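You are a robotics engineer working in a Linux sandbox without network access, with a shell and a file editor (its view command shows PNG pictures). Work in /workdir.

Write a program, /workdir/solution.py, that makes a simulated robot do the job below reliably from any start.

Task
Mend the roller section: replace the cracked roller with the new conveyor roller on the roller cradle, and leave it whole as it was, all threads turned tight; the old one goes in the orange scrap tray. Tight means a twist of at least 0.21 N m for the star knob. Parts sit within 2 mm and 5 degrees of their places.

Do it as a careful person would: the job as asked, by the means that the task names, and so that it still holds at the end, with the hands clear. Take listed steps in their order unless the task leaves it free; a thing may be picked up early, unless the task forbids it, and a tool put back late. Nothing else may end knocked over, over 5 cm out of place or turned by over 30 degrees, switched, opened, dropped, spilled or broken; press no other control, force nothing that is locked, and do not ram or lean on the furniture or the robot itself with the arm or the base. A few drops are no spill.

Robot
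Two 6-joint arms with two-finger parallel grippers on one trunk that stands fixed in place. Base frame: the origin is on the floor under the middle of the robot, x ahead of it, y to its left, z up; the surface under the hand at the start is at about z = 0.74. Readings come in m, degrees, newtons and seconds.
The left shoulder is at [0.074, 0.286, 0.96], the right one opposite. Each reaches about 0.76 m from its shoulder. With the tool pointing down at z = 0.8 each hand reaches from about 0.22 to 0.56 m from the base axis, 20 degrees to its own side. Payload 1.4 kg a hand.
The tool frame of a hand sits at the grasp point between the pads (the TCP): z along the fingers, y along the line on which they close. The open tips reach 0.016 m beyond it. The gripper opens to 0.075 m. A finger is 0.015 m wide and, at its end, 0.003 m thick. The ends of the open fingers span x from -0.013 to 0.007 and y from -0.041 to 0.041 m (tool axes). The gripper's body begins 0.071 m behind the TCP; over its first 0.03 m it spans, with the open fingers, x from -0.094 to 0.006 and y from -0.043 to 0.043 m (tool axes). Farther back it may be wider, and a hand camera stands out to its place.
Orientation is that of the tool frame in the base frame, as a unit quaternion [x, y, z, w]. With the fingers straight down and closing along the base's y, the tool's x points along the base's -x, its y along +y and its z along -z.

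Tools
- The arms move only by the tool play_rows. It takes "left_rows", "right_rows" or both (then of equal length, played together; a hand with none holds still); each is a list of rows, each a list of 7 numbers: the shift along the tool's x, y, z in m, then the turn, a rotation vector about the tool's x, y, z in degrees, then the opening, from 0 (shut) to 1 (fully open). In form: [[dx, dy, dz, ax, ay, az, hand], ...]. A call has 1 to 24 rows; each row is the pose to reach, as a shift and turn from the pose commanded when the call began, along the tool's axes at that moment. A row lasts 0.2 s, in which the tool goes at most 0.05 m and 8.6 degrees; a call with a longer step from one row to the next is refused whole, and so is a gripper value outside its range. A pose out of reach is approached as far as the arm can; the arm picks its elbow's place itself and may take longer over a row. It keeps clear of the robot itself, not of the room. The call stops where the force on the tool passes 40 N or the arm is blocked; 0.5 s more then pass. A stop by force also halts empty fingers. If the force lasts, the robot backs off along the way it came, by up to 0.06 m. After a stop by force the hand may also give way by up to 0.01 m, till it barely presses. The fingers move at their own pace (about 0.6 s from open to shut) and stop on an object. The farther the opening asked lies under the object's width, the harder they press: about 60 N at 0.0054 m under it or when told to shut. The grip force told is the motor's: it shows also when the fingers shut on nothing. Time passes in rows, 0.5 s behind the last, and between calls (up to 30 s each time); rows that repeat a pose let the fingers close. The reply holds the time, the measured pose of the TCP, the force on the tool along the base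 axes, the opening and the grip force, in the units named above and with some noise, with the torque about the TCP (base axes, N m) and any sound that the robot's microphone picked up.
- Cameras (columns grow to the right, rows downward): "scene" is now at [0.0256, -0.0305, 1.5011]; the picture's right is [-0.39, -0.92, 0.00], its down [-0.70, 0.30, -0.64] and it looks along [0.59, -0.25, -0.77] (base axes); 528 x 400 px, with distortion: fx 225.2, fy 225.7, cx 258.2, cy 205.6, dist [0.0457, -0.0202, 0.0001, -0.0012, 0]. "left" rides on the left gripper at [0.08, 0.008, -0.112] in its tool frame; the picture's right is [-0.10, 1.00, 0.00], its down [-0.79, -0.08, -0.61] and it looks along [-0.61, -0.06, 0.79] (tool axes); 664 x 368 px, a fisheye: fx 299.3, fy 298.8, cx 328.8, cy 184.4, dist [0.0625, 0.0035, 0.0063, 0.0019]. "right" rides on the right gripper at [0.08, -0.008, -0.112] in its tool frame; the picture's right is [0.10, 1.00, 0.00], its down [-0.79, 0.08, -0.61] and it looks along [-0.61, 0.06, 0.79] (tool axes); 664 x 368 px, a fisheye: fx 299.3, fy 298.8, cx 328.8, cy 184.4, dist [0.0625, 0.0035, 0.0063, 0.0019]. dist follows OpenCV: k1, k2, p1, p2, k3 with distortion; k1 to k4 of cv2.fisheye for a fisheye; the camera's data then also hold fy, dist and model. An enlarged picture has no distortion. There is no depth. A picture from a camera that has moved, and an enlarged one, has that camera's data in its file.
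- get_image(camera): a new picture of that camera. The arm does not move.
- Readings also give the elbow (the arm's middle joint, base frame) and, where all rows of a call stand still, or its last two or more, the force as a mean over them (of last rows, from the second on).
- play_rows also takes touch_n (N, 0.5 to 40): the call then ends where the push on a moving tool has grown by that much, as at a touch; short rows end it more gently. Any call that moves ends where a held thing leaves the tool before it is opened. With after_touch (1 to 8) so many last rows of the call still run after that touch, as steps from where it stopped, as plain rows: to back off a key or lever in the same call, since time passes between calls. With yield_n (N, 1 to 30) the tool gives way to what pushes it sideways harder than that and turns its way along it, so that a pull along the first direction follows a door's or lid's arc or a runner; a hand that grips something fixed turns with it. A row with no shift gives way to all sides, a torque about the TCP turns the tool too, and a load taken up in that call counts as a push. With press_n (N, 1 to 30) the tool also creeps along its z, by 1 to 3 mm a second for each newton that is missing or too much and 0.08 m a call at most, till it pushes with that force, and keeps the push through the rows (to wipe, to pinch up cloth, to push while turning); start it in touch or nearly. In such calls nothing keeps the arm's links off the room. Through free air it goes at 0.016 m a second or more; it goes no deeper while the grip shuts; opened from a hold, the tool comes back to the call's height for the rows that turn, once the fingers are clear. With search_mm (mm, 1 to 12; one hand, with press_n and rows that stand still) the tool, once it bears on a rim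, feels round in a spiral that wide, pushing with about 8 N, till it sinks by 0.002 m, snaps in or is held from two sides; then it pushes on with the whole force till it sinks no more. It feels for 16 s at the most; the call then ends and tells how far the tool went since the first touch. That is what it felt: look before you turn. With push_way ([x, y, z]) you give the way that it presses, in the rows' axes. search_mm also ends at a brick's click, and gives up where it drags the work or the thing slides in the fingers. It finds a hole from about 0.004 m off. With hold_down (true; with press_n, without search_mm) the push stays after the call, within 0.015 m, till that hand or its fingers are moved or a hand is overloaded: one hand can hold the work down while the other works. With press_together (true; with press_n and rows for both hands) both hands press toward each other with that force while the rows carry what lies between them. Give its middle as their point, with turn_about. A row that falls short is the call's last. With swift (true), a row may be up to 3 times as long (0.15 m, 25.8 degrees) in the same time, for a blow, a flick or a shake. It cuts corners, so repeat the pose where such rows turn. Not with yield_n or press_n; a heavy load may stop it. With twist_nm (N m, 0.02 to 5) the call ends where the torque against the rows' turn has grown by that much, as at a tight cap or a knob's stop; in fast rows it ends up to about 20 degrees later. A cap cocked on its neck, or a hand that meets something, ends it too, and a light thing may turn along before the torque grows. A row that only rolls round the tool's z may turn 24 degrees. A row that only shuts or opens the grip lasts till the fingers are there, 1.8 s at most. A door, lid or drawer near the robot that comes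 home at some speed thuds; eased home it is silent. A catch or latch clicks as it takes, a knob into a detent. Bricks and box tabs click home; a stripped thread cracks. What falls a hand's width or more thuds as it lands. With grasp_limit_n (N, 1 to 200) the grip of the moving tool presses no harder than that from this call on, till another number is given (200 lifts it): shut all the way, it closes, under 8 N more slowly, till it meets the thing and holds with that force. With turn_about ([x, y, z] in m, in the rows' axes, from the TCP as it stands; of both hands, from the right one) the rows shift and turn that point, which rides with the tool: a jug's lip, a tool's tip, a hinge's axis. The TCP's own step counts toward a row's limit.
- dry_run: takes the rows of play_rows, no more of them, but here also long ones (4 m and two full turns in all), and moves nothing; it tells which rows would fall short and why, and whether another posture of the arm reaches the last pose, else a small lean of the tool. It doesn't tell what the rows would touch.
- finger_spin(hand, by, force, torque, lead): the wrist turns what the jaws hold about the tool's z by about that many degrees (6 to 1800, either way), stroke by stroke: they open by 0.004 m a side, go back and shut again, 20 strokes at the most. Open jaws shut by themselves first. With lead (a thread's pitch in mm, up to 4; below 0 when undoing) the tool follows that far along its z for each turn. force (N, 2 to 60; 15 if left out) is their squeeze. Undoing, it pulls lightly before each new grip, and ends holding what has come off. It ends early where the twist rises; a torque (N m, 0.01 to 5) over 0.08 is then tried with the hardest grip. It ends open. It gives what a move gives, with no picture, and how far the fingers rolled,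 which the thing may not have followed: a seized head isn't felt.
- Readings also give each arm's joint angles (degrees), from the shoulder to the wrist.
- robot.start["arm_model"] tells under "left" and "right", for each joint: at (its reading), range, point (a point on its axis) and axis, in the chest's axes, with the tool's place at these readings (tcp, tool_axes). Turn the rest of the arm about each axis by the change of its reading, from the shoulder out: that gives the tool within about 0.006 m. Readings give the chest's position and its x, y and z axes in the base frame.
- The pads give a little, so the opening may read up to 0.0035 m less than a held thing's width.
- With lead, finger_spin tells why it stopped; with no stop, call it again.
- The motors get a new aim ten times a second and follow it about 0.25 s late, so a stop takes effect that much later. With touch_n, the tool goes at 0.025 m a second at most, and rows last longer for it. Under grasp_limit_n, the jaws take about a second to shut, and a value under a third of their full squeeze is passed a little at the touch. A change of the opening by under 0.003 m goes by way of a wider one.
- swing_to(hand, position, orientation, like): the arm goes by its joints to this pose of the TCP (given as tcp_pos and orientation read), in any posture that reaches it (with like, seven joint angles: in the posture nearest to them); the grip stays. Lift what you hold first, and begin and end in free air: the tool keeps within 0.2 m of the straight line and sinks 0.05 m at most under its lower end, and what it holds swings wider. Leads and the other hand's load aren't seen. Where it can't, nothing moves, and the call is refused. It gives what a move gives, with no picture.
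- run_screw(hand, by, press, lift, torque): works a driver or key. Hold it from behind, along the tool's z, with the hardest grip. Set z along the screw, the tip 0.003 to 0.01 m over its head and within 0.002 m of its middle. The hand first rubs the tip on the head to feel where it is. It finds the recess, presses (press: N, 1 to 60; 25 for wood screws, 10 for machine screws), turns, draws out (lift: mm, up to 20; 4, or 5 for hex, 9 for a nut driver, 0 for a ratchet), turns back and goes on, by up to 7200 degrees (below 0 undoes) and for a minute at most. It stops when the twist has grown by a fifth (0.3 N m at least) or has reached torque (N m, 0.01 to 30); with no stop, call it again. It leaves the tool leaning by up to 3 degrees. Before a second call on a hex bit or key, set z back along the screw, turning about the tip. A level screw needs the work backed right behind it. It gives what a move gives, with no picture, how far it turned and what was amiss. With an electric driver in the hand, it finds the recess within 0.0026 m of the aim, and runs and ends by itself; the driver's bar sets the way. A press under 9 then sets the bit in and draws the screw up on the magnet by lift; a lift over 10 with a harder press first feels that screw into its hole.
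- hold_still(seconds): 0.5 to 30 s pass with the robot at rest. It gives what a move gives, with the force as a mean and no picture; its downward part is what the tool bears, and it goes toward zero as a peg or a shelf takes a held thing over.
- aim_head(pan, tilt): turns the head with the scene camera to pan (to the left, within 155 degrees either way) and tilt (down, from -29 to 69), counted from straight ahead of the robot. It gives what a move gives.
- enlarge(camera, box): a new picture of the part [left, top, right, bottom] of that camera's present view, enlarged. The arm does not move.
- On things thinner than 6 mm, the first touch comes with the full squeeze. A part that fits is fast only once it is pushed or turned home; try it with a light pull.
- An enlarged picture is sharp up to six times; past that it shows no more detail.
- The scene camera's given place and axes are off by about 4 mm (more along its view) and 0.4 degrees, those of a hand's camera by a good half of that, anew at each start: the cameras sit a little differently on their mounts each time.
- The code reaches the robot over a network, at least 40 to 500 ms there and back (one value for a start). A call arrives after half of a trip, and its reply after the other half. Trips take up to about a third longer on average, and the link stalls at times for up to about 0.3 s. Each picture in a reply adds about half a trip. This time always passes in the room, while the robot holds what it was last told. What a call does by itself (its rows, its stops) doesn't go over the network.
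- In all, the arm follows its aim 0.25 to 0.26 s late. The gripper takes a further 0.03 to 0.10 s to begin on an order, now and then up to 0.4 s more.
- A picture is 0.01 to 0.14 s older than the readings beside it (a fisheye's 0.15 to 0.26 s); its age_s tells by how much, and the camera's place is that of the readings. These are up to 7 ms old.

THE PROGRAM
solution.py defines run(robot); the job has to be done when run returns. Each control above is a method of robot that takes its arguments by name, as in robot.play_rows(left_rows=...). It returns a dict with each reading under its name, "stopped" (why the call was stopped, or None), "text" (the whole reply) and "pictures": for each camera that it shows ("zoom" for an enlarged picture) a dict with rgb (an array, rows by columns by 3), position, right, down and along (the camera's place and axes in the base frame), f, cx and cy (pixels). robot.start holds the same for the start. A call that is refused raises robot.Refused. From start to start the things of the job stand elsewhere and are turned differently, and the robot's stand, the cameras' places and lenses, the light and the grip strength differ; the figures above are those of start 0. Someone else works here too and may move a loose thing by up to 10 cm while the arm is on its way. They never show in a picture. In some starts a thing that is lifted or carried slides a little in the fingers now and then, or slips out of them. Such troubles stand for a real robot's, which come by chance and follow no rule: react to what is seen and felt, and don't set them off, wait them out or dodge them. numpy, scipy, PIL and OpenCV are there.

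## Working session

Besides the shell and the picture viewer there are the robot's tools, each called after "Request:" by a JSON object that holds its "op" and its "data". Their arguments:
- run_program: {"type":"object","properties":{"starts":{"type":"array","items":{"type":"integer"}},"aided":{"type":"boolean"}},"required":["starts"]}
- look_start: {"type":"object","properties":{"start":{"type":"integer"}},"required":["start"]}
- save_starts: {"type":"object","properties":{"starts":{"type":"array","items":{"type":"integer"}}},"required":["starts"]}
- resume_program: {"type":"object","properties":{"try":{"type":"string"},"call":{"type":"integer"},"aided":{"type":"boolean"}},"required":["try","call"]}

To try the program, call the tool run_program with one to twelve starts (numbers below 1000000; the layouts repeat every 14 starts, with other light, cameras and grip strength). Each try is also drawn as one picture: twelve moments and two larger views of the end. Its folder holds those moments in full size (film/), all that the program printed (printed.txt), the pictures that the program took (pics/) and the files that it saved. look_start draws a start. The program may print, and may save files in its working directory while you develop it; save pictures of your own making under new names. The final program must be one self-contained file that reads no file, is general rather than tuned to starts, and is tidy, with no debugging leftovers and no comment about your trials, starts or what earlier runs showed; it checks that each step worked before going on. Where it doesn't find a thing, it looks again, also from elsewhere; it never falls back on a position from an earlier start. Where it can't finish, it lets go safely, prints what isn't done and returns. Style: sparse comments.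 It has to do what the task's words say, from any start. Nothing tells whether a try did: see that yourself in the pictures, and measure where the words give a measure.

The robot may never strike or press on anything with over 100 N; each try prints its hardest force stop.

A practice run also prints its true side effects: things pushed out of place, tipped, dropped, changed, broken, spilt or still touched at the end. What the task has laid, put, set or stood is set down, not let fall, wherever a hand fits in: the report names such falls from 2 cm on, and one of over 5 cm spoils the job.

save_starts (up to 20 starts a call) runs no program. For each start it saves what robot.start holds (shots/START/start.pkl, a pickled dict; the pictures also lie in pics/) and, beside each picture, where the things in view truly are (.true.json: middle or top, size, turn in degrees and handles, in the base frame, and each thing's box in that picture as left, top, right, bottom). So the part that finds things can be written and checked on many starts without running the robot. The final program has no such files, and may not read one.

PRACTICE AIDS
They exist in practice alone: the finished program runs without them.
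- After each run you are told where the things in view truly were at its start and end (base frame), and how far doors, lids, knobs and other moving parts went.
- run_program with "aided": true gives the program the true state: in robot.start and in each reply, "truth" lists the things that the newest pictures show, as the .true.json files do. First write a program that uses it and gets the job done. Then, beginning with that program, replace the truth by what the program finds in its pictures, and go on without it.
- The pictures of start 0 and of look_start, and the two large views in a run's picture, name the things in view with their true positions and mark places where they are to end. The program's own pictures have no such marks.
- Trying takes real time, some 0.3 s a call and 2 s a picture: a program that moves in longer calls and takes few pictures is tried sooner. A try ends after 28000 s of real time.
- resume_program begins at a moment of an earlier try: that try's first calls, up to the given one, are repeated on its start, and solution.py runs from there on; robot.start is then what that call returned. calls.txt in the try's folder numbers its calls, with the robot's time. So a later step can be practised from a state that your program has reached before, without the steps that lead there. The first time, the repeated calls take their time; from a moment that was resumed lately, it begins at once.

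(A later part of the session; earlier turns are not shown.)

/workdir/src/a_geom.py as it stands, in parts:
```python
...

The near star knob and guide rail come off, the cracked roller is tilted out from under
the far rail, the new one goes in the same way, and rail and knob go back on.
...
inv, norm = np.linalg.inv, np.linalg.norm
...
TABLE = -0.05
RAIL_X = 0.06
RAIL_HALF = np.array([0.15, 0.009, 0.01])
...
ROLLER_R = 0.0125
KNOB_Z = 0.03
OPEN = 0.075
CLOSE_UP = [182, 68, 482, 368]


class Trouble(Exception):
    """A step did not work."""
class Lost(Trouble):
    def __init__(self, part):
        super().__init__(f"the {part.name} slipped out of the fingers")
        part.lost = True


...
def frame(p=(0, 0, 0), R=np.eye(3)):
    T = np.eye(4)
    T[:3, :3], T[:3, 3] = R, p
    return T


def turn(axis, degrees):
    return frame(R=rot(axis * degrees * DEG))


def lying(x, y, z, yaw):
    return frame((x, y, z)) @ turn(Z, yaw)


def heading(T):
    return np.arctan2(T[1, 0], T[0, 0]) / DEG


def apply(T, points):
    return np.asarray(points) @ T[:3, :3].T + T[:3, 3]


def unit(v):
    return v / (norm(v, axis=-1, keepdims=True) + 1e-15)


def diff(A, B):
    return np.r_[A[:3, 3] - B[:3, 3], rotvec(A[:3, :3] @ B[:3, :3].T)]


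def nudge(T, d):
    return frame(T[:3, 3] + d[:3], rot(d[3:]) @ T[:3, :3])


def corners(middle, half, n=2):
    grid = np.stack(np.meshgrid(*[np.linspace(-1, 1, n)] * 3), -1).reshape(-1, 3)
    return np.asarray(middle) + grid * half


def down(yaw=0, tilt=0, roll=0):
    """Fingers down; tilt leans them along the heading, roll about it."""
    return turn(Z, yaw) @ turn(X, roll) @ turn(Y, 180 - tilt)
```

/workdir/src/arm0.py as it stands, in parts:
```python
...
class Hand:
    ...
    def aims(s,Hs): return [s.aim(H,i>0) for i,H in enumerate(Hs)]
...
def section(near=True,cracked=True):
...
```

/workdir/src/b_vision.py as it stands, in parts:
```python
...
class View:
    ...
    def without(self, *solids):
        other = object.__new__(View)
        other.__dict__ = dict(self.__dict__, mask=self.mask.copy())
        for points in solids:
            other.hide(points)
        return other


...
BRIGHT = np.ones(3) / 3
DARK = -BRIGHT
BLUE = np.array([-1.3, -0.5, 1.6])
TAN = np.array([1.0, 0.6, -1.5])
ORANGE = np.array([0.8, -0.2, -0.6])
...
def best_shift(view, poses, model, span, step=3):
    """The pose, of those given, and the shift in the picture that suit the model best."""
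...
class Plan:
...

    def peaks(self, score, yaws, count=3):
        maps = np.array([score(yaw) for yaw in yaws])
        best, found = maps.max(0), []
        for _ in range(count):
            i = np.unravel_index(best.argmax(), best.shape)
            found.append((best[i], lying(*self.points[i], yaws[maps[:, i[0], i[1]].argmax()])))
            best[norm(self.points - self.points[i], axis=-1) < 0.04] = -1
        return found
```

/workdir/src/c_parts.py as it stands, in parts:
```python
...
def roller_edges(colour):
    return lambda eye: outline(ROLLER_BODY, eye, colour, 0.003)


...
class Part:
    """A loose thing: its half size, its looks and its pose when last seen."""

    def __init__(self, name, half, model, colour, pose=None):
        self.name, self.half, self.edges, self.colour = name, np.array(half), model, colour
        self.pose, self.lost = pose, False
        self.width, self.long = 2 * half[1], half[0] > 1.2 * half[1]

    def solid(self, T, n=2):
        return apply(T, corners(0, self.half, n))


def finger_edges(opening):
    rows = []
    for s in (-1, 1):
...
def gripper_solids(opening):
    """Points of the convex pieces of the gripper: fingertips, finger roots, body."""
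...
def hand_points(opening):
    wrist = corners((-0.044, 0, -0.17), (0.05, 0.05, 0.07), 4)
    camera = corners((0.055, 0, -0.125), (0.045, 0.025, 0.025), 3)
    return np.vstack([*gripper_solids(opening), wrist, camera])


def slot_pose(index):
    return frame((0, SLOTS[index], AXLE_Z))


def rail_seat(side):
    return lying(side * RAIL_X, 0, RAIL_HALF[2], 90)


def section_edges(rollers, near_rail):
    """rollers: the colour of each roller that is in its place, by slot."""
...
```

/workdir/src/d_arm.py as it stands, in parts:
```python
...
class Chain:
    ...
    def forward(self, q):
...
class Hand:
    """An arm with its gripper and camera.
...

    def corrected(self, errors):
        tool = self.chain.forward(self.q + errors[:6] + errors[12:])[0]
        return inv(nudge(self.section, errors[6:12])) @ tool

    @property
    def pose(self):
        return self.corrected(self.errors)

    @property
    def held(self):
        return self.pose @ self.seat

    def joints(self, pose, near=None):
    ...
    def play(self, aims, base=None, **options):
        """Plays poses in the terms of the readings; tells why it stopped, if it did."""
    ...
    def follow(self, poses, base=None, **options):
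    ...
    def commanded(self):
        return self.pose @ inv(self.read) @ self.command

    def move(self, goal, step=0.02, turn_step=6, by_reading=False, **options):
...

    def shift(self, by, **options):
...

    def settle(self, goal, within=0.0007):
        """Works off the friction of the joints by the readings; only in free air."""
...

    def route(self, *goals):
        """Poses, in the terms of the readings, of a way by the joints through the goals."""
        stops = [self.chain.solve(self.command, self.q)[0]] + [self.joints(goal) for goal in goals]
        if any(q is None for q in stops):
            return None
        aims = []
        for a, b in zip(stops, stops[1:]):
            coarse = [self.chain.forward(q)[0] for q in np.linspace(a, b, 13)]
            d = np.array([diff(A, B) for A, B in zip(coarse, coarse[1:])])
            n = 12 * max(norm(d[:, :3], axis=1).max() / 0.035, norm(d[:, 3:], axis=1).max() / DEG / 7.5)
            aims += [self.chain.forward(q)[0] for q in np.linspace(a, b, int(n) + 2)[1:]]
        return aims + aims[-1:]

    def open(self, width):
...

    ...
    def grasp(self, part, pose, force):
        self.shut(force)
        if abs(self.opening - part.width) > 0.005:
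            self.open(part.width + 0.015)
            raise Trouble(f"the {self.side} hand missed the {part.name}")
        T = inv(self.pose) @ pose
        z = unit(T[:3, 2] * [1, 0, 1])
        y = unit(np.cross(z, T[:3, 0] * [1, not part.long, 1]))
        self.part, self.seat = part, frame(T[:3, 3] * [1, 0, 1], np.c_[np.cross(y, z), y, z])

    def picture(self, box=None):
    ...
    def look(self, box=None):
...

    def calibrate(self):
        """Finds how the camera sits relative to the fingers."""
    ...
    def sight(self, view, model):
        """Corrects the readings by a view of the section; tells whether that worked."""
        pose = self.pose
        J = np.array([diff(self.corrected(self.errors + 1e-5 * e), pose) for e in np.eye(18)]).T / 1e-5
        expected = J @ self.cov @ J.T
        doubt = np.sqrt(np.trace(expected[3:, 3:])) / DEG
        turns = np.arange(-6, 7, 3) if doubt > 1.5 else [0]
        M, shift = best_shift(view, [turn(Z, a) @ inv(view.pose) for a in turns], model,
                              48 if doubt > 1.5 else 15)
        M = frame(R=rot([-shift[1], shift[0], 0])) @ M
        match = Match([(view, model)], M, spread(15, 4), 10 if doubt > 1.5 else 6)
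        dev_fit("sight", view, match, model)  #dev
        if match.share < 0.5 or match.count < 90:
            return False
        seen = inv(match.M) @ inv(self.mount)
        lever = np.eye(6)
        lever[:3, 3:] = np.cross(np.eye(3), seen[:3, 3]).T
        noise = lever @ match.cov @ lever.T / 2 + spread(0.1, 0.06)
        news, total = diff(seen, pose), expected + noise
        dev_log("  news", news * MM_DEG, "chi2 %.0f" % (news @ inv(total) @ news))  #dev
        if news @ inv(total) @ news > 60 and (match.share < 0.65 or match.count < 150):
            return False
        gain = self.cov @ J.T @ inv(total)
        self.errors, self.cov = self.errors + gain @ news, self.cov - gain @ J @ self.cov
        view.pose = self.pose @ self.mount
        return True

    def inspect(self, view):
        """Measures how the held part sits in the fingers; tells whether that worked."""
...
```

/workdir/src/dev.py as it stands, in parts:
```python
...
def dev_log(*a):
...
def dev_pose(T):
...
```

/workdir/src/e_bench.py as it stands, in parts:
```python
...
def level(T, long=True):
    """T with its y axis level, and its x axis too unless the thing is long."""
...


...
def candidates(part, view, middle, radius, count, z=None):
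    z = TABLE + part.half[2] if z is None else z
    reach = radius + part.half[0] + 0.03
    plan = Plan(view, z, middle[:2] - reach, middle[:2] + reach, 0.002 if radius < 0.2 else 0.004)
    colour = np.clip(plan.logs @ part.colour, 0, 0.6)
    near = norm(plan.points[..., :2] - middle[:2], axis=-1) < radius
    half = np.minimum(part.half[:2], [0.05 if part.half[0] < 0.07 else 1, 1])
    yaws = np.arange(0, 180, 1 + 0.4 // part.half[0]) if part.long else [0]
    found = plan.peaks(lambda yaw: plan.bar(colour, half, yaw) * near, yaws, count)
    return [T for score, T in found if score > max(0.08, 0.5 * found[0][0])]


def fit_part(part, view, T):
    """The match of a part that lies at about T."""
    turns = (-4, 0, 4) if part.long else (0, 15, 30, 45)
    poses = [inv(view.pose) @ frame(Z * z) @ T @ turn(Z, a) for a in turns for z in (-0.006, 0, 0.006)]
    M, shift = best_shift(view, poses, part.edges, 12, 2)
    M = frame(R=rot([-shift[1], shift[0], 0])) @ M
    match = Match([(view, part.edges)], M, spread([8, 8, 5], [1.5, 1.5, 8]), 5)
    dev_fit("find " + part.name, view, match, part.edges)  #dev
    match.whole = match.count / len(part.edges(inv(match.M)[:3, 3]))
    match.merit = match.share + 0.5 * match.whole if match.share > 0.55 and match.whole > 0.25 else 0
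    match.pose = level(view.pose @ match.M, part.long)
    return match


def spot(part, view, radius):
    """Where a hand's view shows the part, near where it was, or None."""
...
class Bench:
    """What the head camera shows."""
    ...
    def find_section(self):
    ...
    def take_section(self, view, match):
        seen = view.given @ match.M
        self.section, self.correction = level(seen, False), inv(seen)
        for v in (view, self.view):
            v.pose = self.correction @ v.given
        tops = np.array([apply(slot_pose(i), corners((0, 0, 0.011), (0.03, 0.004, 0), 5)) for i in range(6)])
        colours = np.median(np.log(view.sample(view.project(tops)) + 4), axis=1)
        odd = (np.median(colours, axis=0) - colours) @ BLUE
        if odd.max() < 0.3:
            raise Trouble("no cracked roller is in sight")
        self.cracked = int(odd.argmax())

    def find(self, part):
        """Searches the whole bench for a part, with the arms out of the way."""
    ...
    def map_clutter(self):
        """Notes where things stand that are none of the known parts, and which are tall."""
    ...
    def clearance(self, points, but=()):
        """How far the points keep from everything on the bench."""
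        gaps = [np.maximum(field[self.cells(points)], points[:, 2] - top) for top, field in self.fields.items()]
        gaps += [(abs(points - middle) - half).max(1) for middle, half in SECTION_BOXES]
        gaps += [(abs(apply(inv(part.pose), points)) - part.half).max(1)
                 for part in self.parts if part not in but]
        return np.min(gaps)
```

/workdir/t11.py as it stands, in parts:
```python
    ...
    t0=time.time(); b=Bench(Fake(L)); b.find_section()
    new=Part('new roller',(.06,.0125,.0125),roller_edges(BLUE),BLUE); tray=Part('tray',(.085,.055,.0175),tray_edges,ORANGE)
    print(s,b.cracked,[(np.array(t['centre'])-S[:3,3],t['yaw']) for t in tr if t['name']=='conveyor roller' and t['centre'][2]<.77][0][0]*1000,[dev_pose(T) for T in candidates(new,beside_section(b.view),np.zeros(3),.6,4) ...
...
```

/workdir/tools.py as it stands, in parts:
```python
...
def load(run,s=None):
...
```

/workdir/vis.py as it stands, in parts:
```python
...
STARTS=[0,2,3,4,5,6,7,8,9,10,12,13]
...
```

View /workdir/pics/a.png

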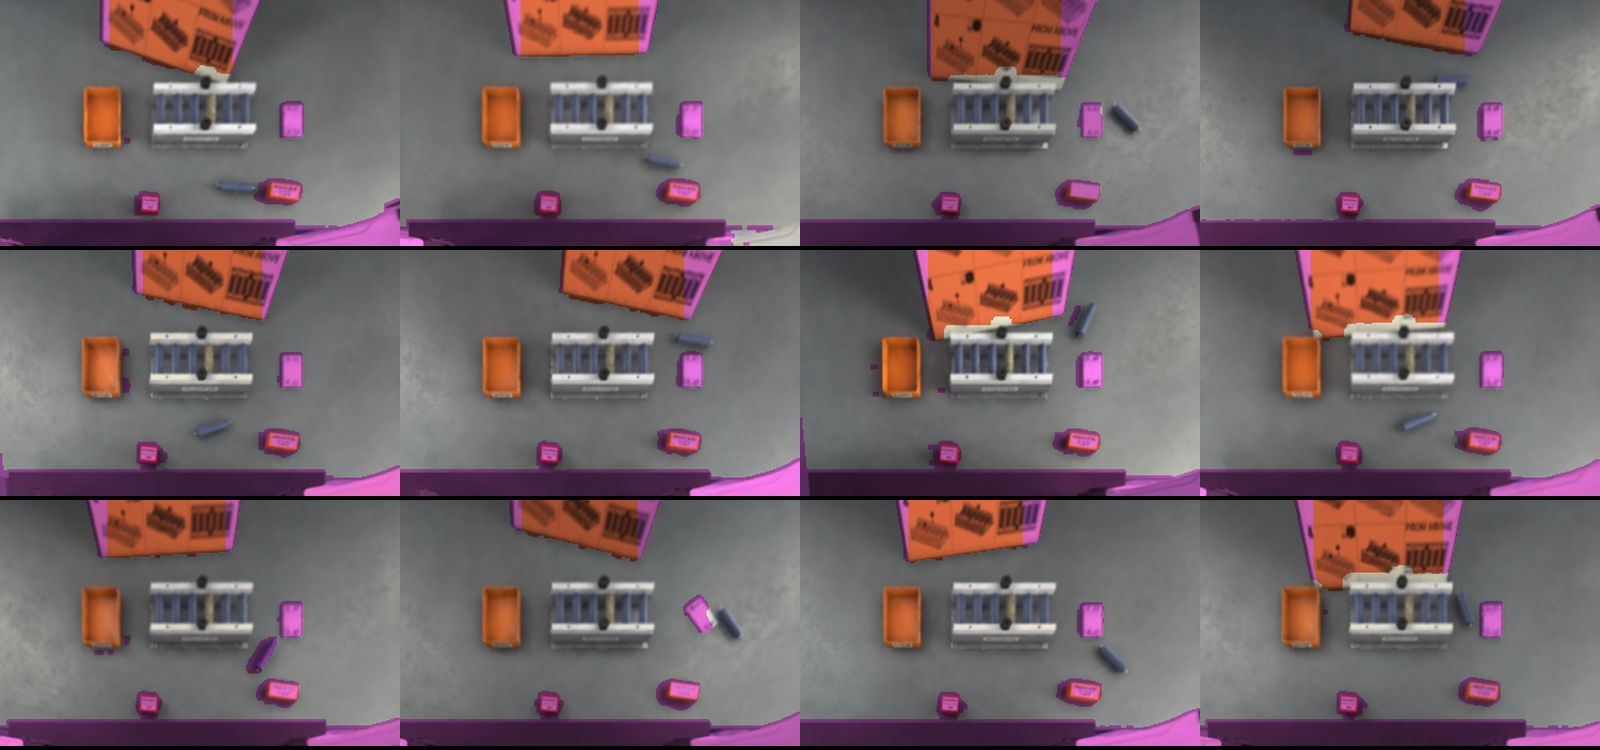

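View /workdir/pics/b.png

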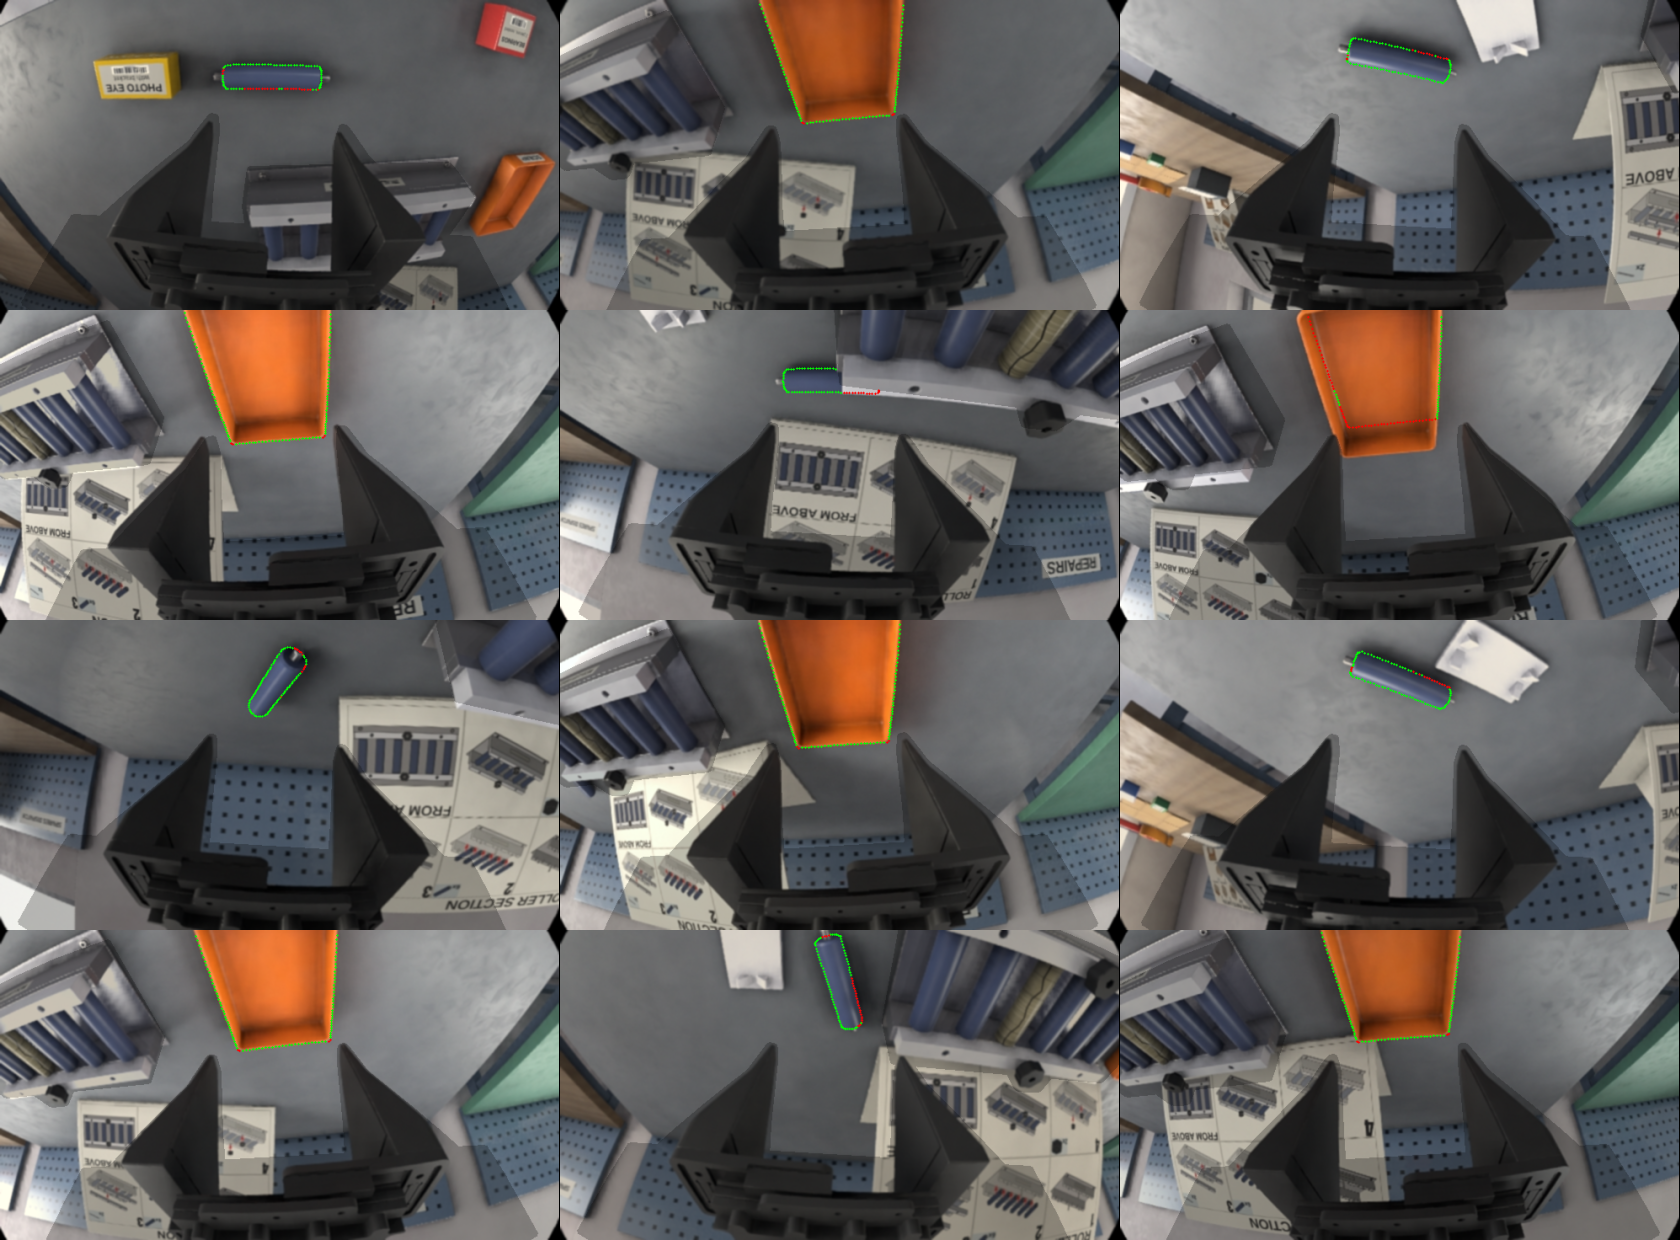

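```bash
cd /workdir && python3 - <<'EOF'
p='/workdir/src/d_arm.py'; s=open(p).read()
s=s.replace('''    def corrected(self, errors):
        tool = self.chain.forward(self.q + errors[:6] + errors[12:])[0]
        return inv(nudge(self.section, errors[6:12])) @ tool

    @property
    def pose(self):
        return self.corrected(self.errors)

    @property
    def held(self):
        return self.pose @ self.seat
''','''    def corrected(self, q, change=0):
        errors = self.errors + change
        tool = self.chain.forward(q + errors[:6] + errors[12:])[0]
        return inv(nudge(self.section, errors[6:12])) @ tool

    @property
    def pose(self):
        return self.corrected(self.q)

    @property
    def held(self):
        return self.pose @ self.seat

    def holding(self, position, yaw):
        """The tool's pose, with that heading, in which the held part lies level at position."""
        back = inv(self.seat)
        lobes = 0 if self.part.long else 90 - heading(back @ turn(Z, 90))
        return lying(*position, yaw + lobes) @ back
''')
s=s.replace("self.corrected(self.errors + 1e-5 * e)","self.corrected(self.q, 1e-5 * e)")
s=s.replace('''        """Poses, in the terms of the readings, of a way by the joints through the goals."""''','''        """The joint angles of a way through the goals, or None."""''')
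s=s.replace('''        aims = []
        for a, b in zip(stops''','''        way = []
        for a, b in zip(stops''')
s=s.replace('''            aims += [self.chain.forward(q)[0] for q in np.linspace(a, b, int(n) + 2)[1:]]
        return aims + aims[-1:]
''','''            way += list(np.linspace(a, b, int(n) + 2)[1:])
        return way + way[-1:]

    def drive(self, way):
        self.play([self.chain.forward(q)[0] for q in way])
''')
s=s.replace('''        y = unit(np.cross(z, T[:3, 0] * [1, not part.long, 1]))
''','''        y = -Y if part.long else unit(np.cross(z, T[:3, 0]))
''').replace("y = -Y if part.long","y = Y if part.long")
open(p,'w').write(s)

p='/workdir/src/e_bench.py'; s=open(p).read()
s=s.replace("best_shift(view, poses, part.edges, 12, 2)","best_shift(view, poses, part.edges, 24, 2)")
s=s.replace("yaws, count)\n    return [T for","yaws, count, part.half[0] + 0.02)\n    return [T for")
open(p,'w').write(s)
p='/workdir/src/b_vision.py'; s=open(p).read()
s=s.replace("def peaks(self, score, yaws, count=3):","def peaks(self, score, yaws, count=3, apart=0.04):").replace("axis=-1) < 0.04] = -1","axis=-1) < apart] = -1")
open(p,'w').write(s)
EOF
cat > src/f_handling.py <<'EOF'
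# Picking up and setting down

def backed(pose, by):
    return pose @ frame(-Z * by)


def raised(pose, z):
    return frame(Z * max(0, z - pose[2, 3])) @ pose


def grip_pose(part, T, yaw=0, pitch=0, roll=0, offset=0):
    """A grip on a part at T, as deep as the surface under it allows."""
    R = down(yaw, pitch, roll)
    tips = apply(R, np.vstack(gripper_solids(part.width + 0.004)[:2]))
    return T @ turn(Z, yaw) @ frame((offset, 0, part.gap - part.half[2] - tips[:, 2].min())) @ down(0, pitch, roll)


class Handler:
    def __init__(self, robot):
        self.right, self.left = Hand(robot, "right"), Hand(robot, "left")
        self.bench = Bench(robot)
        self.rollers, self.near_rail = {}, True
        self.parked = set()

    def section_model(self):
        return section_edges(self.rollers, self.near_rail)

    def park(self, hand):
        if hand not in self.parked:
            goal = inv(hand.section) @ frame((0.12, 0.6 * hand.sign, 0.98)) @ down(75 * hand.sign)
            if self.bench.fields:
                self.travel(hand, inv(hand.section) @ frame((0.3, 0.35 * hand.sign, 0.96)) @ down(20 * hand.sign))
            hand.drive(hand.route(goal))
            self.parked.add(hand)

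    def travel(self, hand, goal):
        """Goes to the goal by the first way that keeps clear of everything."""
        self.parked.discard(hand)
        start = hand.pose
        points = hand_points(hand.opening)
        if hand.part:
            points = np.vstack([points, hand.part.solid(hand.seat, 7)])
        ways = [[goal]]
        for z in (0.03, 0.07, 0.12):
            ends = raised(start, z), raised(goal, z)
            inner = nudge(ends[0], diff(ends[1], ends[0]) * [0.5, 0.5, 0.5, 0, 0, 0])
            inner = frame(inner[:3, 3] - 0.06 * X) @ down(0, 15)
            ways += [[*ends, goal], [ends[0], inner, ends[1], goal]]
        best, most = None, -np.inf
        for way in filter(None, (hand.route(*goals) for goals in ways)):
            swept = [apply(hand.corrected(q), points) for q in way]
            gaps = np.array([min(self.bench.clearance(p), p[:, 2].min() - TABLE) for p in swept])
            merit = -np.sum(np.minimum(gaps - 0.015, 0) ** 2) ** 0.5
            if merit > most + 0.003:
                best, most = way, merit
            if merit > -0.003:
                break
        dev_log("travel", hand.side, dev_pose(goal @ np.diag([-1., 1, -1, 1])), "merit mm", most * 1000)  #dev
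        if best is None:
            raise Trouble(f"the {hand.side} arm cannot reach {goal[:3, 3].round(2)}")
        hand.drive(best)

    def sight(self, hand, view=None):
        view = view or hand.look()
        rest = view.without(hand.part.solid(hand.held, 5)) if hand.part else view
        seen = hand.sight(rest, self.section_model())
        view.pose = rest.pose
        return seen

    def align(self, hand, goal, within=0.0008):
        """Brings the hand to goal(), which is taken anew after each picture."""
        for _ in range(4):
            hand.settle(goal(), within)
            view = hand.look()
            seen = (not hand.part or hand.inspect(view)) and self.sight(hand, view)
            if seen and norm(diff(goal(), hand.pose)[:3]) < 2 * within:
                return hand.settle(goal(), within)
            if not seen:
                hand.shift((0.004, -0.004, 0.004))
        if not seen:
            raise Trouble(f"the {hand.side} camera does not make out the work")

    def wake(self, hand, poses):
        """Calibrates a hand, and learns its errors from views of the section."""
        calibrated, sightings = False, 0
        for pose in poses:
            self.travel(hand, pose)
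            calibrated = calibrated or hand.calibrate()
            sightings += calibrated and self.sight(hand)
        if not sightings:
            raise Trouble(f"the {hand.side} camera does not make out the section")

    def grips(self, hand, part, T):
        """Grips on a part at T that the arm can reach, with their costs, the cheapest first."""
        if not part.long:
            T = frame(T[:3, 3])
            options = [(abs(yaw) / 60, yaw, 0, 0, 0) for yaw in range(-90, 91, 30)]
        elif part.half[0] > 0.1:
            options = [(abs(pitch) / 5, yaw, pitch, 0, 0) for yaw in (0, 180) for pitch in (0, 15, -15, 30)]
        else:
            options = [(abs(pitch - PITCH) / 10 + (roll / 8) ** 2 + abs(offset + 0.005) * 50, yaw, pitch, roll, offset)
                       for yaw in (0, 180) for pitch in (PITCH, 15, 35, 0, -20, 45)
                       for roll in (0, -8, 8, -15, 15, -22, 22, -30, 30) for offset in (-0.005, -0.022, 0.012)]
        points = hand_points(part.width + 0.012)
        best = (np.inf, None)
        for cost, *angles in sorted(options):
            if cost >= best[0]:
                break
            pose = grip_pose(part, T, *angles)
            stages = pose, backed(pose, 0.025), backed(pose, HOVER), frame(Z * 0.025) @ pose
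            gap = self.bench.clearance(np.vstack([apply(P, points) for P in stages]), [part])
            cost += (max(0, 0.015 - gap) / 0.006) ** 2
            if cost < best[0] and (slack := hand.slack(pose)) > 4:
                slack = min(slack, hand.slack(stages[3]))
                cost += (max(0, 20 - slack) / 8) ** 2
                if slack > 4 and cost < best[0]:
                    best = (cost, pose)
                    dev_best = (angles, "gap", gap * 1000, "slack", slack)  #dev
        dev_log("grip plan", hand.side, part.name, best[0], *(dev_best if best[1] is not None else ()))  #dev
        return best

    def plan_grip(self, hand, part):
        pose = self.grips(hand, part, part.pose)[1]
        if pose is None:
            raise Trouble(f"the {part.name} is out of reach of the {hand.side} arm")
        return pose

    def see(self, hand, part, radius):
        """Finds the part anew in the hand's picture; tells how far that moved it."""
        view = hand.look()
        self.sight(hand, view)
        pose = spot(part, view, radius)
        if pose is None:
            raise Lost(part, "is not where it was")
        if pose[:3, 0] @ part.pose[:3, 0] < 0:
            pose = pose @ turn(Z, 180)
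        change, part.pose = diff(pose, part.pose), pose
        dev_log("see", part.name, dev_pose(pose))  #dev
        return norm(change[:3]) + part.long * part.half[0] * norm(change[3:])

    def pick(self, hand, part):
        hand.open(part.width + 0.03)
        self.travel(hand, backed(self.plan_grip(hand, part), 0.11))
        self.see(hand, part, 0.14)
        for _ in range(4):
            pose = self.plan_grip(hand, part)
            relative = (inv(part.pose) if part.long else frame(-part.pose[:3, 3])) @ pose
            self.travel(hand, backed(pose, HOVER))
            if self.see(hand, part, 0.12) < 0.012:
                break
        else:
            raise Trouble(f"the {part.name} does not lie still")
        pose = (part.pose if part.long else frame(part.pose[:3, 3])) @ relative
        hand.width = part.width + 0.014
        hand.move(backed(pose, 0.025))
        hand.settle(backed(pose, 0.025), 0.0015)
        hand.move(pose, 0.01)
        hand.settle(pose, 0.0015)
        hand.grasp(part, part.pose, 30)
        self.bench.parts.remove(part)
        hand.shift(Z * 0.025, step=0.01)
        hand.touching = False
        if not hand.inspect(hand.look()):
            dev_log("no inspection after pick")  #dev

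    def free_place(self, hand, wish, yaws, also=None):
        """The tool's pose for laying the held part on the bench, as near to wish as is free."""
        part = hand.part
        points = hand_points(part.width + 0.016)
        steps = np.arange(-0.26, 0.261, 0.01)
        places = np.array([(wish[0] + x, wish[1] + y, TABLE + part.half[2]) for x in steps for y in steps])
        best = (np.inf, None)
        for yaw in yaws:
            origin = hand.holding((0, 0, 0), yaw)
            body = np.vstack([apply(origin, points), part.solid(origin @ hand.seat, 9)])
            costs = 30 * norm(places[:, :2] - wish, axis=1) + abs(yaw - yaws[0]) / 30
            for i in np.argsort(costs):
                if costs[i] >= best[0]:
                    break
                pose = frame(places[i]) @ origin
                own = part.solid(pose @ hand.seat, 9)
                cost = costs[i] + (max(0, 0.02 - self.bench.clearance(body + places[i])) / 0.005) ** 2
                cost += sum((max(0, 0.045 - other.distance(own)) / 0.012) ** 2 for other in self.bench.parts)
                if cost < best[0] and hand.slack(pose) > 12 and (not also or also(pose @ hand.seat)):
                    best = (cost, pose)
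        dev_log("free place", part.name, best[0], *([dev_pose(best[1] @ hand.seat)] if best[1] is not None else []))  #dev
        if best[1] is None:
            raise Trouble(f"there is no room for the {part.name}")
        return best[1]

    def lay(self, hand, pose):
        """Sets the held part down by touch, lets go and backs off."""
        part = hand.part
        hand.move(frame(Z * 0.008) @ pose, 0.015)
        hand.touching = True
        hand.shift(-Z * 0.022, step=0.004, touch_n=3)
        part.pose = level(hand.held, part.long)
        hand.open(part.width + 0.012)
        self.bench.parts.append(part)
        hand.move(backed(hand.commanded(), HOVER), 0.015)

    def set_aside(self, hand, wish, yaws, also=None):
        part = hand.part
        pose = self.free_place(hand, wish, yaws, also)
        self.travel(hand, frame(Z * 0.03) @ pose)
        self.lay(hand, pose)
        self.see(hand, part, 0.1)
EOF
cat > src/g_job.py <<'EOF'
# The job

def over_stud(z, yaw):
    return frame((-RAIL_X, 0, z)) @ down(yaw)


class Job(Handler):
    STROKE = (-90, 120)
    GRIP_Z = KNOB_Z + 0.008

    def __init__(self, robot):
        super().__init__(robot)
        roller = (0.06, ROLLER_R, ROLLER_R)
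        self.new = Part("new roller", roller, roller_edges(BLUE), BLUE)
        self.old = Part("cracked roller", roller, roller_edges(TAN), TAN)
        self.knob = Part("star knob", (0.016, 0.0155, 0.01), knob_edges, DARK)
        self.rail = Part("guide rail", RAIL_HALF, rail_edges, BRIGHT, 0.005)
        self.tray = Part("scrap tray", (0.085, 0.055, 0.0175), tray_edges, ORANGE)

    def survey(self):
        for hand in (self.left, self.right):
            self.park(hand)
        self.bench.find_section()
        self.left.section = self.right.section = self.bench.section
        self.rollers = {i: TAN if i == self.bench.cracked else BLUE for i in range(6)}
        for part in (self.new, self.tray):
            self.bench.find(part)
        self.bench.parts = [self.new, self.tray]
        self.bench.map_clutter()
        self.wake(self.right, [frame((-0.1, -0.04, 0.12)) @ down(0), over_stud(0.08, 60),
                               over_stud(0.07, 120), over_stud(0.08, -30), over_stud(0.07, -90)])

    def stroke(self, start, end, z, bias, step, **options):
        n = int(np.ceil(abs(end - start) / step))
        poses = [over_stud(z + bias * min(1, i / 3), start + (end - start) * i / n) for i in range(1, n + 1)]
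        return self.right.follow(poses + poses[-1:], **options)

    def unscrew(self):
        hand, (low, high), z = self.right, self.STROKE, self.GRIP_Z
        hand.width = 0.046
        self.travel(hand, over_stud(0.07, low))
        hand.move(over_stud(z, low), 0.01)
        for count in range(24):
            if count % 4 == 0:
                self.align(hand, lambda: over_stud(z, low), 0.001)
            hand.grasp(self.knob, frame((-RAIL_X, 0, z - 0.008)), 25 if count else 60)
            before = hand.pose[2, 3]
            self.stroke(low, high, z, 0.01, 15, swift=True)
            if hand.pose[2, 3] > before + 0.0045:
                hand.shift(Z * 0.008, step=0.004)
                if hand.pose[2, 3] > before + 0.011:
                    hand.move(over_stud(0.072, high), 0.01)
                    hand.touching = False
                    return
            z = min(z + 0.00058, self.GRIP_Z + 0.007)
            hand.move(over_stud(z, high))
            hand.open(0.046)
            self.stroke(high, low, z, 0, 22, swift=True)
        raise Trouble("the star knob does not come off")

    def lift_rail(self):
        hand, pose = self.right, grip_pose(self.rail, rail_seat(-1))
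        hand.width = 0.034
        self.travel(hand, backed(pose, 0.04))
        self.align(hand, lambda: backed(pose, 0.025), 0.001)
        hand.move(pose, 0.01)
        hand.settle(pose, 0.001)
        hand.grasp(self.rail, rail_seat(-1), 60)
        hand.move(backed(pose, 0.046), 0.005)
        hand.touching, self.near_rail = False, False
        hand.shift(-X * 0.04)

    def tilted(self, angle, out, up=0):
        """The roller with its near end raised, and drawn out along its axis."""
        pivot = frame(X * 0.054)
        return frame(Z * up) @ slot_pose(self.bench.cracked) @ pivot @ turn(Y, angle) @ inv(pivot) @ frame(-X * out)

    def take_old_out(self):
        hand, slot = self.right, slot_pose(self.bench.cracked)
        pose = grip_pose(self.old, slot, 0, PITCH, 0, -0.005)
        hand.width = 0.04
        self.travel(hand, frame(Z * 0.06) @ pose)
        self.align(hand, lambda: frame(Z * 0.028) @ pose, 0.001)
        hand.move(pose, 0.01)
        hand.settle(pose, 0.001)
        hand.grasp(self.old, slot, 30)
        del self.rollers[self.bench.cracked]
        way = [(3, 0), (6, 0.001), (9, 0.002), (12, 0.003), (12, 0.008), (12, 0.014), (12, 0.02),
               (12, 0.02, 0.01), (12, 0.02, 0.025), (12, 0.02, 0.04), (12, 0.02, 0.055)]
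        hand.follow([self.tilted(*step) @ inv(hand.seat) for step in way for _ in range(2)])
        hand.touching = False

    def scrap_old(self):
        hand = self.left
        hand.width = 0.06
        self.travel(hand, frame(self.tray.pose[:3, 3] + (-0.03, 0, 0.1)) @ down(0, 20))

    def steps(self):
        self.survey()
        self.unscrew()
        self.set_aside(self.right, (-0.2, 0.05), (0, 45, -45))
        self.lift_rail()
        self.set_aside(self.right, (-0.135, 0), (90, 75, 105))
        self.take_old_out()
        self.set_aside(self.right, (-0.18, 0.22), (0, 30, -30), lambda T: self.grips(self.left, self.old, T)[0] < 3)
EOF
python3 - <<'EOF'
p='/workdir/src/a_geom.py'; s=open(p).read()
s=s.replace('''    def __init__(self, part):
        super().__init__(f"the {part.name} slipped out of the fingers")''','''    def __init__(self, part, how="slipped out of the fingers"):
        super().__init__(f"the {part.name} {how}")''')
s=s.replace("OPEN = 0.075\n","OPEN = 0.075\nPITCH = 25\nHOVER = 0.05\n")
open(p,'w').write(s)
p='/workdir/src/c_parts.py'; s=open(p).read()
s=s.replace('''    """A loose thing: its half size, its looks and its pose when last seen."""

    def __init__(self, name, half, model, colour, pose=None):
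        self.name, self.half, self.edges, self.colour = name, np.array(half), model, colour
        self.pose, self.lost = pose, False
''','''    """A loose thing; gap is how far the fingertips stay above its underside."""

    def __init__(self, name, half, model, colour, gap=0.002):
        self.name, self.half, self.edges, self.colour = name, np.array(half), model, colour
        self.pose, self.lost, self.gap = None, False, gap
''')
s=s.replace('''        return apply(T, corners(0, self.half, n))
''','''        return apply(T, corners(0, self.half, n))

    def distance(self, points):
        return (abs(apply(inv(self.pose), points)) - self.half).max(1).min()
''')
open(p,'w').write(s)
p='/workdir/src/e_bench.py'; s=open(p).read()
s=s.replace('''        gaps += [(abs(apply(inv(part.pose), points)) - part.half).max(1)
                 for part in self.parts if part not in but]
        return np.min(gaps)''','''        return min([np.min(gaps)] + [part.distance(points) for part in self.parts if part not in but])''')
open(p,'w').write(s)
EOF
cat > t12.py <<'EOF'
from vis import *
import time
dev_fit=lambda *a:None
class Fake:
    def __init__(s,L): s.p=[o['pictures'] for k,kw,o in L if k in('get_image','enlarge') and kw['camera']=='scene']; s.n=0; s.start=L[0][2]
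    def aim_head(s,**k): pass
    def get_image(s,**k): return {'pictures':s.p[0]}
    def enlarge(s,box,**k):
        s.n+=1
        if s.n==1: return {'pictures':s.p[1]}
        return {'pictures':{'zoom':s.p[0]['scene']}}
for s in STARTS+[1]:
    L=load('013',s if s!=1 else 6); tr=[o['truth'] for k,kw,o in L if k=='get_image'][0]
    yc=[t['centre'][1] for t in tr if t['name']=='guide rail'][0]; S=frame([.515,yc,.79])
    t0=time.time(); J=Job(Fake(L)); b=J.bench; b.find_section(); J.left.section=J.right.section=S
    t=[t for t in tr if t['name']=='conveyor roller' and t['centre'][2]<.77][0]
    if s==1: t={'centre':[.662,-.376,.7525],'yaw':-171}
    J.new.pose=lying(*(np.array(t['centre'])-S[:3,3]),t['yaw']+90); J.tray.pose=frame([0,.31,-.0325]); b.parts=[J.new,J.tray]; b.map_clutter()
    print('--',s); h=J.right
    J.grips(h,J.new,J.new.pose)
    if s not in (0,5,8,2): continue
    for part,ang,wish,yaws,also in((J.knob,(0,0,0,0),(-.2,.05),(0,45,-45),None),(J.rail,(0,0,0,0),(-.135,0),(90,75,105),None),(J.old,(0,25,0,-.005),(-.18,.22),(0,30,-30),lambda T:J.grips(J.left,J.old,T)[0]<3)):
        h.part=part; h.seat=inv(grip_pose(part,np.eye(4),*ang)); P=J.free_place(h,wish,yaws,also); part.pose=P@h.seat; b.parts.append(part)
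    J.grips(h,J.new,J.new.pose)
    print('%.1fs'%(time.time()-t0))
EOF
python3 t12.py
```

```text
fit#1 section 0.99/329
-- 0
grip plan right new roller 0.0 [180, 25, 0, -0.005] gap 33.11689582349595 slack 20.80342622234885
free place star knob 9.42055475210265e-15 [-200.0   50.0  -40.0] y-0.0 p0.0 r0.0
free place guide rail 1.679236111111126 [-135.0   50.0  -40.0] y90.0 p0.0 r0.0
grip plan left cracked roller 0.0 [0, 25, 0, -0.005] gap 16.937201842665672 slack 60.52367634872414
grip plan left cracked roller 0.0 [0, 25, 0, -0.005] gap 18.65954386108904 slack 58.26004123678033
grip plan left cracked roller 0.0014137390420323414 [0, 25, 0, -0.005] gap 14.774401672184467 slack 56.56304662566241
grip plan left cracked roller 0.03226091892530412 [0, 25, 0, -0.005] gap 13.922320510860976 slack 60.03052658528079
grip plan left cracked roller 0.0 [0, 25, 0, -0.005] gap 20.251601934432983 slack 56.063329392428244
grip plan left cracked roller 0.0 [0, 25, 0, -0.005] gap 18.65954386108904 slack 54.350867350296696
grip plan left cracked roller 0.0 [0, 25, 0, -0.005] gap 23.999999999999964 slack 53.93211757647696
grip plan left cracked roller 0.0 [0, 25, 0, -0.005] gap 18.65954386108904 slack 52.20204922577128
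grip plan left cracked roller 0.0 [0, 25, 0, -0.005] gap 24.071600288152695 slack 50.115723873630635
free place cracked roller 1.2369316876853034 [-190.0  260.0  -37.5] y0.0 p-0.0 r0.0
grip plan right new roller 0.0 [180, 25, 0, -0.005] gap 33.11689582349595 slack 20.80342622234885
3.0s
fit#2 section 0.99/332
-- 2
grip plan right new roller 0.0 [180, 25, 0, -0.005] gap 16.937201842665672 slack 34.445058564089955
free place star knob 9.42055475210265e-15 [-200.0   50.0  -40.0] y-0.0 p0.0 r0.0
free place guide rail 1.8645380062608647 [-135.0   50.0  -40.0] y90.0 p0.0 r0.0
grip plan left cracked roller 0.0 [0, 25, 0, -0.005] gap 16.937201842665672 slack 40.75247093147694
grip plan left cracked roller 0.3480998723447439 [0, 25, 0, -0.005] gap 11.460000649094582 slack 38.84831272185265
grip plan left cracked roller 0.0 [0, 25, 0, -0.005] gap 18.65954386108904 slack 39.14445148512637
grip plan left cracked roller 0.0 [0, 25, 0, -0.005] gap 20.251601934432983 slack 37.60656100226684
grip plan left cracked roller 0.0 [0, 25, 0, -0.005] gap 18.594400957226753 slack 35.640197539652966
grip plan left cracked roller 0.0 [0, 25, 0, -0.005] gap 23.999999999999964 slack 36.14092483881558
grip plan left cracked roller 0.0 [0, 25, 0, -0.005] gap 18.65954386108904 slack 34.142274246653486
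grip plan left cracked roller 0.0 [0, 25, 0, -0.005] gap 24.071600288152695 slack 32.718523521818355
free place cracked roller 1.2369316876853034 [-190.0  260.0  -37.5] y0.0 p-0.0 r0.0
grip plan right new roller 0.0 [180, 25, 0, -0.005] gap 16.937201842665672 slack 34.445058564089955
3.3s
fit#3 section 0.98/324
-- 3
grip plan right new roller 1.0 [0, 25, -8, -0.005] gap 23.435518444237516 slack 29.318400989866074
fit#4 section 0.98/323
-- 4
grip plan right new roller 10.850495240347886 [180, 15, -15, -0.005] gap 0.5542820643365115 slack 14.1308244795146
fit#5 section 1.00/335
-- 5
grip plan right new roller 0.0 [0, 25, 0, -0.005] gap 37.18880191445351 slack 33.71289438897093
free place star knob 1.0098906020460554 [-210.0   80.0  -40.0] y-0.0 p0.0 r0.0
free place guide rail 4.6331506543896 [-135.0  140.0  -40.0] y90.0 p0.0 r0.0
grip plan left cracked roller 0.0 [0, 25, 0, -0.005] gap 19.100001081824303 slack 40.81530287737489
grip plan left cracked roller 0.20019817589595543 [0, 25, 0, -0.005] gap 12.315389351832486 slack 38.912278402290596
grip plan left cracked roller 1.198099872344744 [0, 25, 0, 0.012] gap 11.460000649094582 slack 38.35294326000181
grip plan left cracked roller 1.198099872344744 [0, 25, 0, 0.012] gap 11.460000649094582 slack 36.70287716252488
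grip plan left cracked roller 0.0 [0, 25, 0, -0.005] gap 16.937201842665672 slack 30.370104292384852
grip plan left cracked roller 1.348099872344744 [0, 25, -8, -0.005] gap 11.460000649094582 slack 25.274212624118
grip plan left cracked roller 0.0 [0, 25, 0, -0.005] gap 15.280000865459442 slack 28.538750600487298
grip plan left cracked roller 0.0 [0, 25, 0, -0.005] gap 19.100001081824303 slack 27.00077648090851
grip plan left cracked roller 0.0 [0, 25, 0, -0.005] gap 15.280000865459442 slack 26.767622766599427
grip plan left cracked roller 0.0 [0, 25, 0, -0.005] gap 19.100001081824303 slack 25.187354927627226
grip plan left cracked roller 0.0 [0, 25, 0, -0.005] gap 19.100001081824303 slack 23.43518393187446
free place cracked roller 3.616966438480929 [-240.0  260.0  -37.5] y0.0 p-0.0 r0.0
grip plan right new roller 0.0 [0, 25, 0, -0.005] gap 21.363454212823104 slack 33.71289438897093
10.5s
fit#6 section 1.00/332
-- 6
grip plan right new roller 12.820155753075575 [0, 45, 15, -0.022] gap -0.233636310181827 slack 19.270395078195715
fit#7 section 0.98/328
-- 7
grip plan right new roller 3.354710934172741 [180, 35, 0, -0.022] gap 7.640000432729721 slack 37.042841619547765
fit#8 section 0.99/331
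-- 8
grip plan right new roller 0.0 [0, 25, 0, -0.005] gap 35.2763223549669 slack 26.024524116636968
free place star knob 0.4542670532889782 [-210.0   60.0  -40.0] y-0.0 p0.0 r0.0
free place guide rail 5.667930560992287 [-155.0  130.0  -40.0] y105.0 p0.0 r0.0
grip plan left cracked roller 10.602805048162935 [0, 15, 8, -0.022] gap -1.7063156241544069 slack 55.46045442220275
grip plan left cracked roller 4.682159532887006 [0, 25, 0, -0.022] gap 3.2544585827671506 slack 45.24896626598136
grip plan left cracked roller 9.192582245175496 [0, 25, 8, -0.022] gap -1.2583197417912109 slack 56.018156636507854
grip plan left cracked roller 10.906652266467168 [0, 35, -8, 0.012] gap -2.030545545954129 slack 37.447124884389574
grip plan left cracked roller 6.791284043233093 [0, 25, 0, 0.012] gap 0.3751504091019323 slack 54.995620514717025
grip plan left cracked roller 7.4329065239259 [0, 15, -8, -0.022] gap 2.155365522470776 slack 48.768661469967476
grip plan left cracked roller 8.459133552199697 [0, 25, -8, 0.012] gap -0.4249410980784341 slack 50.94458791806785
grip plan left cracked roller 6.557107479753238 [0, 25, 0, -0.022] gap 0.6662681317419431 slack 43.24442592425906
grip plan left cracked roller 5.944605136816644 [0, 25, -8, 0.012] gap 2.8589215913330333 slack 47.55998938118553
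grip plan left cracked roller 8.065613199472033 [0, 25, 8, -0.005] gap -0.9487327139491905 slack 53.28653808631109
grip plan left cracked roller 7.463826223409315 [0, 25, 8, -0.022] gap 0.7838913888949407 slack 58.33461817860247
grip plan left cracked roller 9.225573046277662 [0, 25, -8, 0.012] gap -1.2948037627335591 slack 43.90339565958458
grip plan left cracked roller 3.0372661398312406 [0, 25, 0, 0.012] gap 6.126354693029213 slack 57.01525601500645
grip plan left cracked roller 7.107999429364893 [0, 15, -8, -0.022] gap 2.619047716062542 slack 50.59127156260017
grip plan left cracked roller 6.6138262234093155 [0, 25, 8, -0.005] gap 0.7838913888949407 slack 55.54451064741664
grip plan left cracked roller 3.3689920790366585 [0, 25, 0, -0.022] gap 5.477200262248516 slack 41.633714409111676
grip plan left cracked roller 9.86673847370075 [0, 25, -8, 0.012] gap -1.9883073039437034 slack 52.73627829790092
grip plan left cracked roller 4.031751255491189 [0, 25, 0, 0.012] gap 4.297521539489891 slack 58.95183077321064
grip plan left cracked roller 7.580943003661763 [0, 25, 8, -0.022] gap 0.6363671680238384 slack 47.83363072375713
grip plan left cracked roller 2.464332015372067 [0, 25, 0, 0.012] gap 7.376618037026191 slack 55.1489842025187
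grip plan left cracked roller 8.33413558574145 [0, 25, -8, 0.012] gap -0.2783795307844169 slack 42.36020491365479
grip plan left cracked roller 2.1269404279993154 [0, 25, 0, 0.012] gap 8.219892669877904 slack 63.023160973855525
grip plan left cracked roller 3.4720109767244933 [0, 25, 0, -0.005] gap 3.8200002163648605 slack 41.163507267252626
grip plan left cracked roller 1.1980998723447438 [0, 25, 0, -0.022] gap 11.460000649094582 slack 36.14009267027801
grip plan left cracked roller 2.2270871282043805 [0, 25, 0, -0.022] gap 7.959038658296886 slack 34.09398202568986
grip plan left cracked roller 1.657931396715587 [0, 25, 0, 0.012] gap 9.606899752298206 slack 44.732964570450704
grip plan left cracked roller 1.2028888866258245 [0, 25, 0, 0.012] gap 11.435732905837487 slack 43.268948922264826
grip plan left cracked roller 1.0317720459207524 [0, 25, 0, -0.022] gap 12.441916019137157 slack 28.94644190564776
grip plan left cracked roller 2.464332015372067 [0, 25, 0, 0.012] gap 7.376618037026191 slack 39.74127175891145
grip plan left cracked roller 0.8542186498581666 [0, 25, 0, -0.022] gap 14.610293193677599 slack 62.586516888579084
grip plan left cracked roller 0.8500000000000001 [0, 25, 0, 0.012] gap 20.51808094905762 slack 44.066602611326125
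grip plan left cracked roller 0.8499999999999999 [0, 25, 0, -0.022] gap 16.855324668926524 slack 25.580521233654753
grip plan left cracked roller 1.4438351611387577 [0, 25, 0, -0.005] gap 7.79041847254674 slack 34.83295426257685
grip plan left cracked roller 1.230738660040122 [0, 25, 0, -0.022] gap 11.297758549007858 slack 29.465822543453125
grip plan left cracked roller 0.0 [0, 25, 0, -0.005] gap 15.795523755922206 slack 68.53765162336815
grip plan left cracked roller 0.23778371838627624 [0, 25, 0, -0.005] gap 12.074215684315408 slack 28.893117814940442
grip plan left cracked roller 0.03226091892530412 [0, 25, 0, -0.005] gap 13.922320510860976 slack 27.020179582048954
grip plan left cracked roller 0.0 [0, 25, 0, -0.005] gap 15.152794053055063 slack 33.51856144371449
grip plan left cracked roller 0.0014886869792251475 [0, 25, 0, -0.005] gap 14.768498960580938 slack 31.45423300057751
grip plan left cracked roller 0.0 [0, 25, 0, -0.005] gap 17.356689411606148 slack 29.43832146845479
grip plan left cracked roller 0.0 [0, 25, 0, -0.005] gap 19.944879862631353 slack 27.472504292388592
grip plan left cracked roller 0.0 [0, 25, 0, -0.005] gap 22.19882397892589 slack 32.284148967570424
grip plan left cracked roller 0.0 [0, 25, 0, -0.005] gap 22.928970069083935 slack 30.1870606763187
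grip plan left cracked roller 0.0 [0, 25, 0, -0.005] gap 25.217163493686108 slack 28.13576330684701
grip plan left cracked roller 0.0 [0, 25, 0, -0.005] gap 31.05184112294455 slack 29.003236781774486
free place cracked roller 3.6723219692673816 [-190.0  340.0  -37.5] y0.0 p-0.0 r0.0
grip plan right new roller 0.0 [0, 25, 0, -0.005] gap 20.01808094905759 slack 26.024524116636968
37.2s
fit#9 section 0.98/326
-- 9
grip plan right new roller 0.0 [180, 25, 0, -0.005] gap 21.698284509190273 slack 42.92443681718196
fit#10 section 0.98/328
-- 10
grip plan right new roller 0.0 [0, 25, 0, -0.005] gap 15.280000865459442 slack 36.668102135782746
fit#11 section 0.99/328
-- 12
grip plan right new roller 0.0 [180, 25, 0, -0.005] gap 31.301006773120434 slack 30.258550888412778
fit#12 section 1.00/333
-- 13
grip plan right new roller 0.7678921895998521 [180, 25, 0, -0.005] gap 9.742232524579023 slack 64.57144668289085
fit#13 section 1.00/332
-- 1
grip plan right new roller 12.878325748045183 [0, 35, 15, -0.022] gap -1.3947630943896214 slack 18.27748503843083
```

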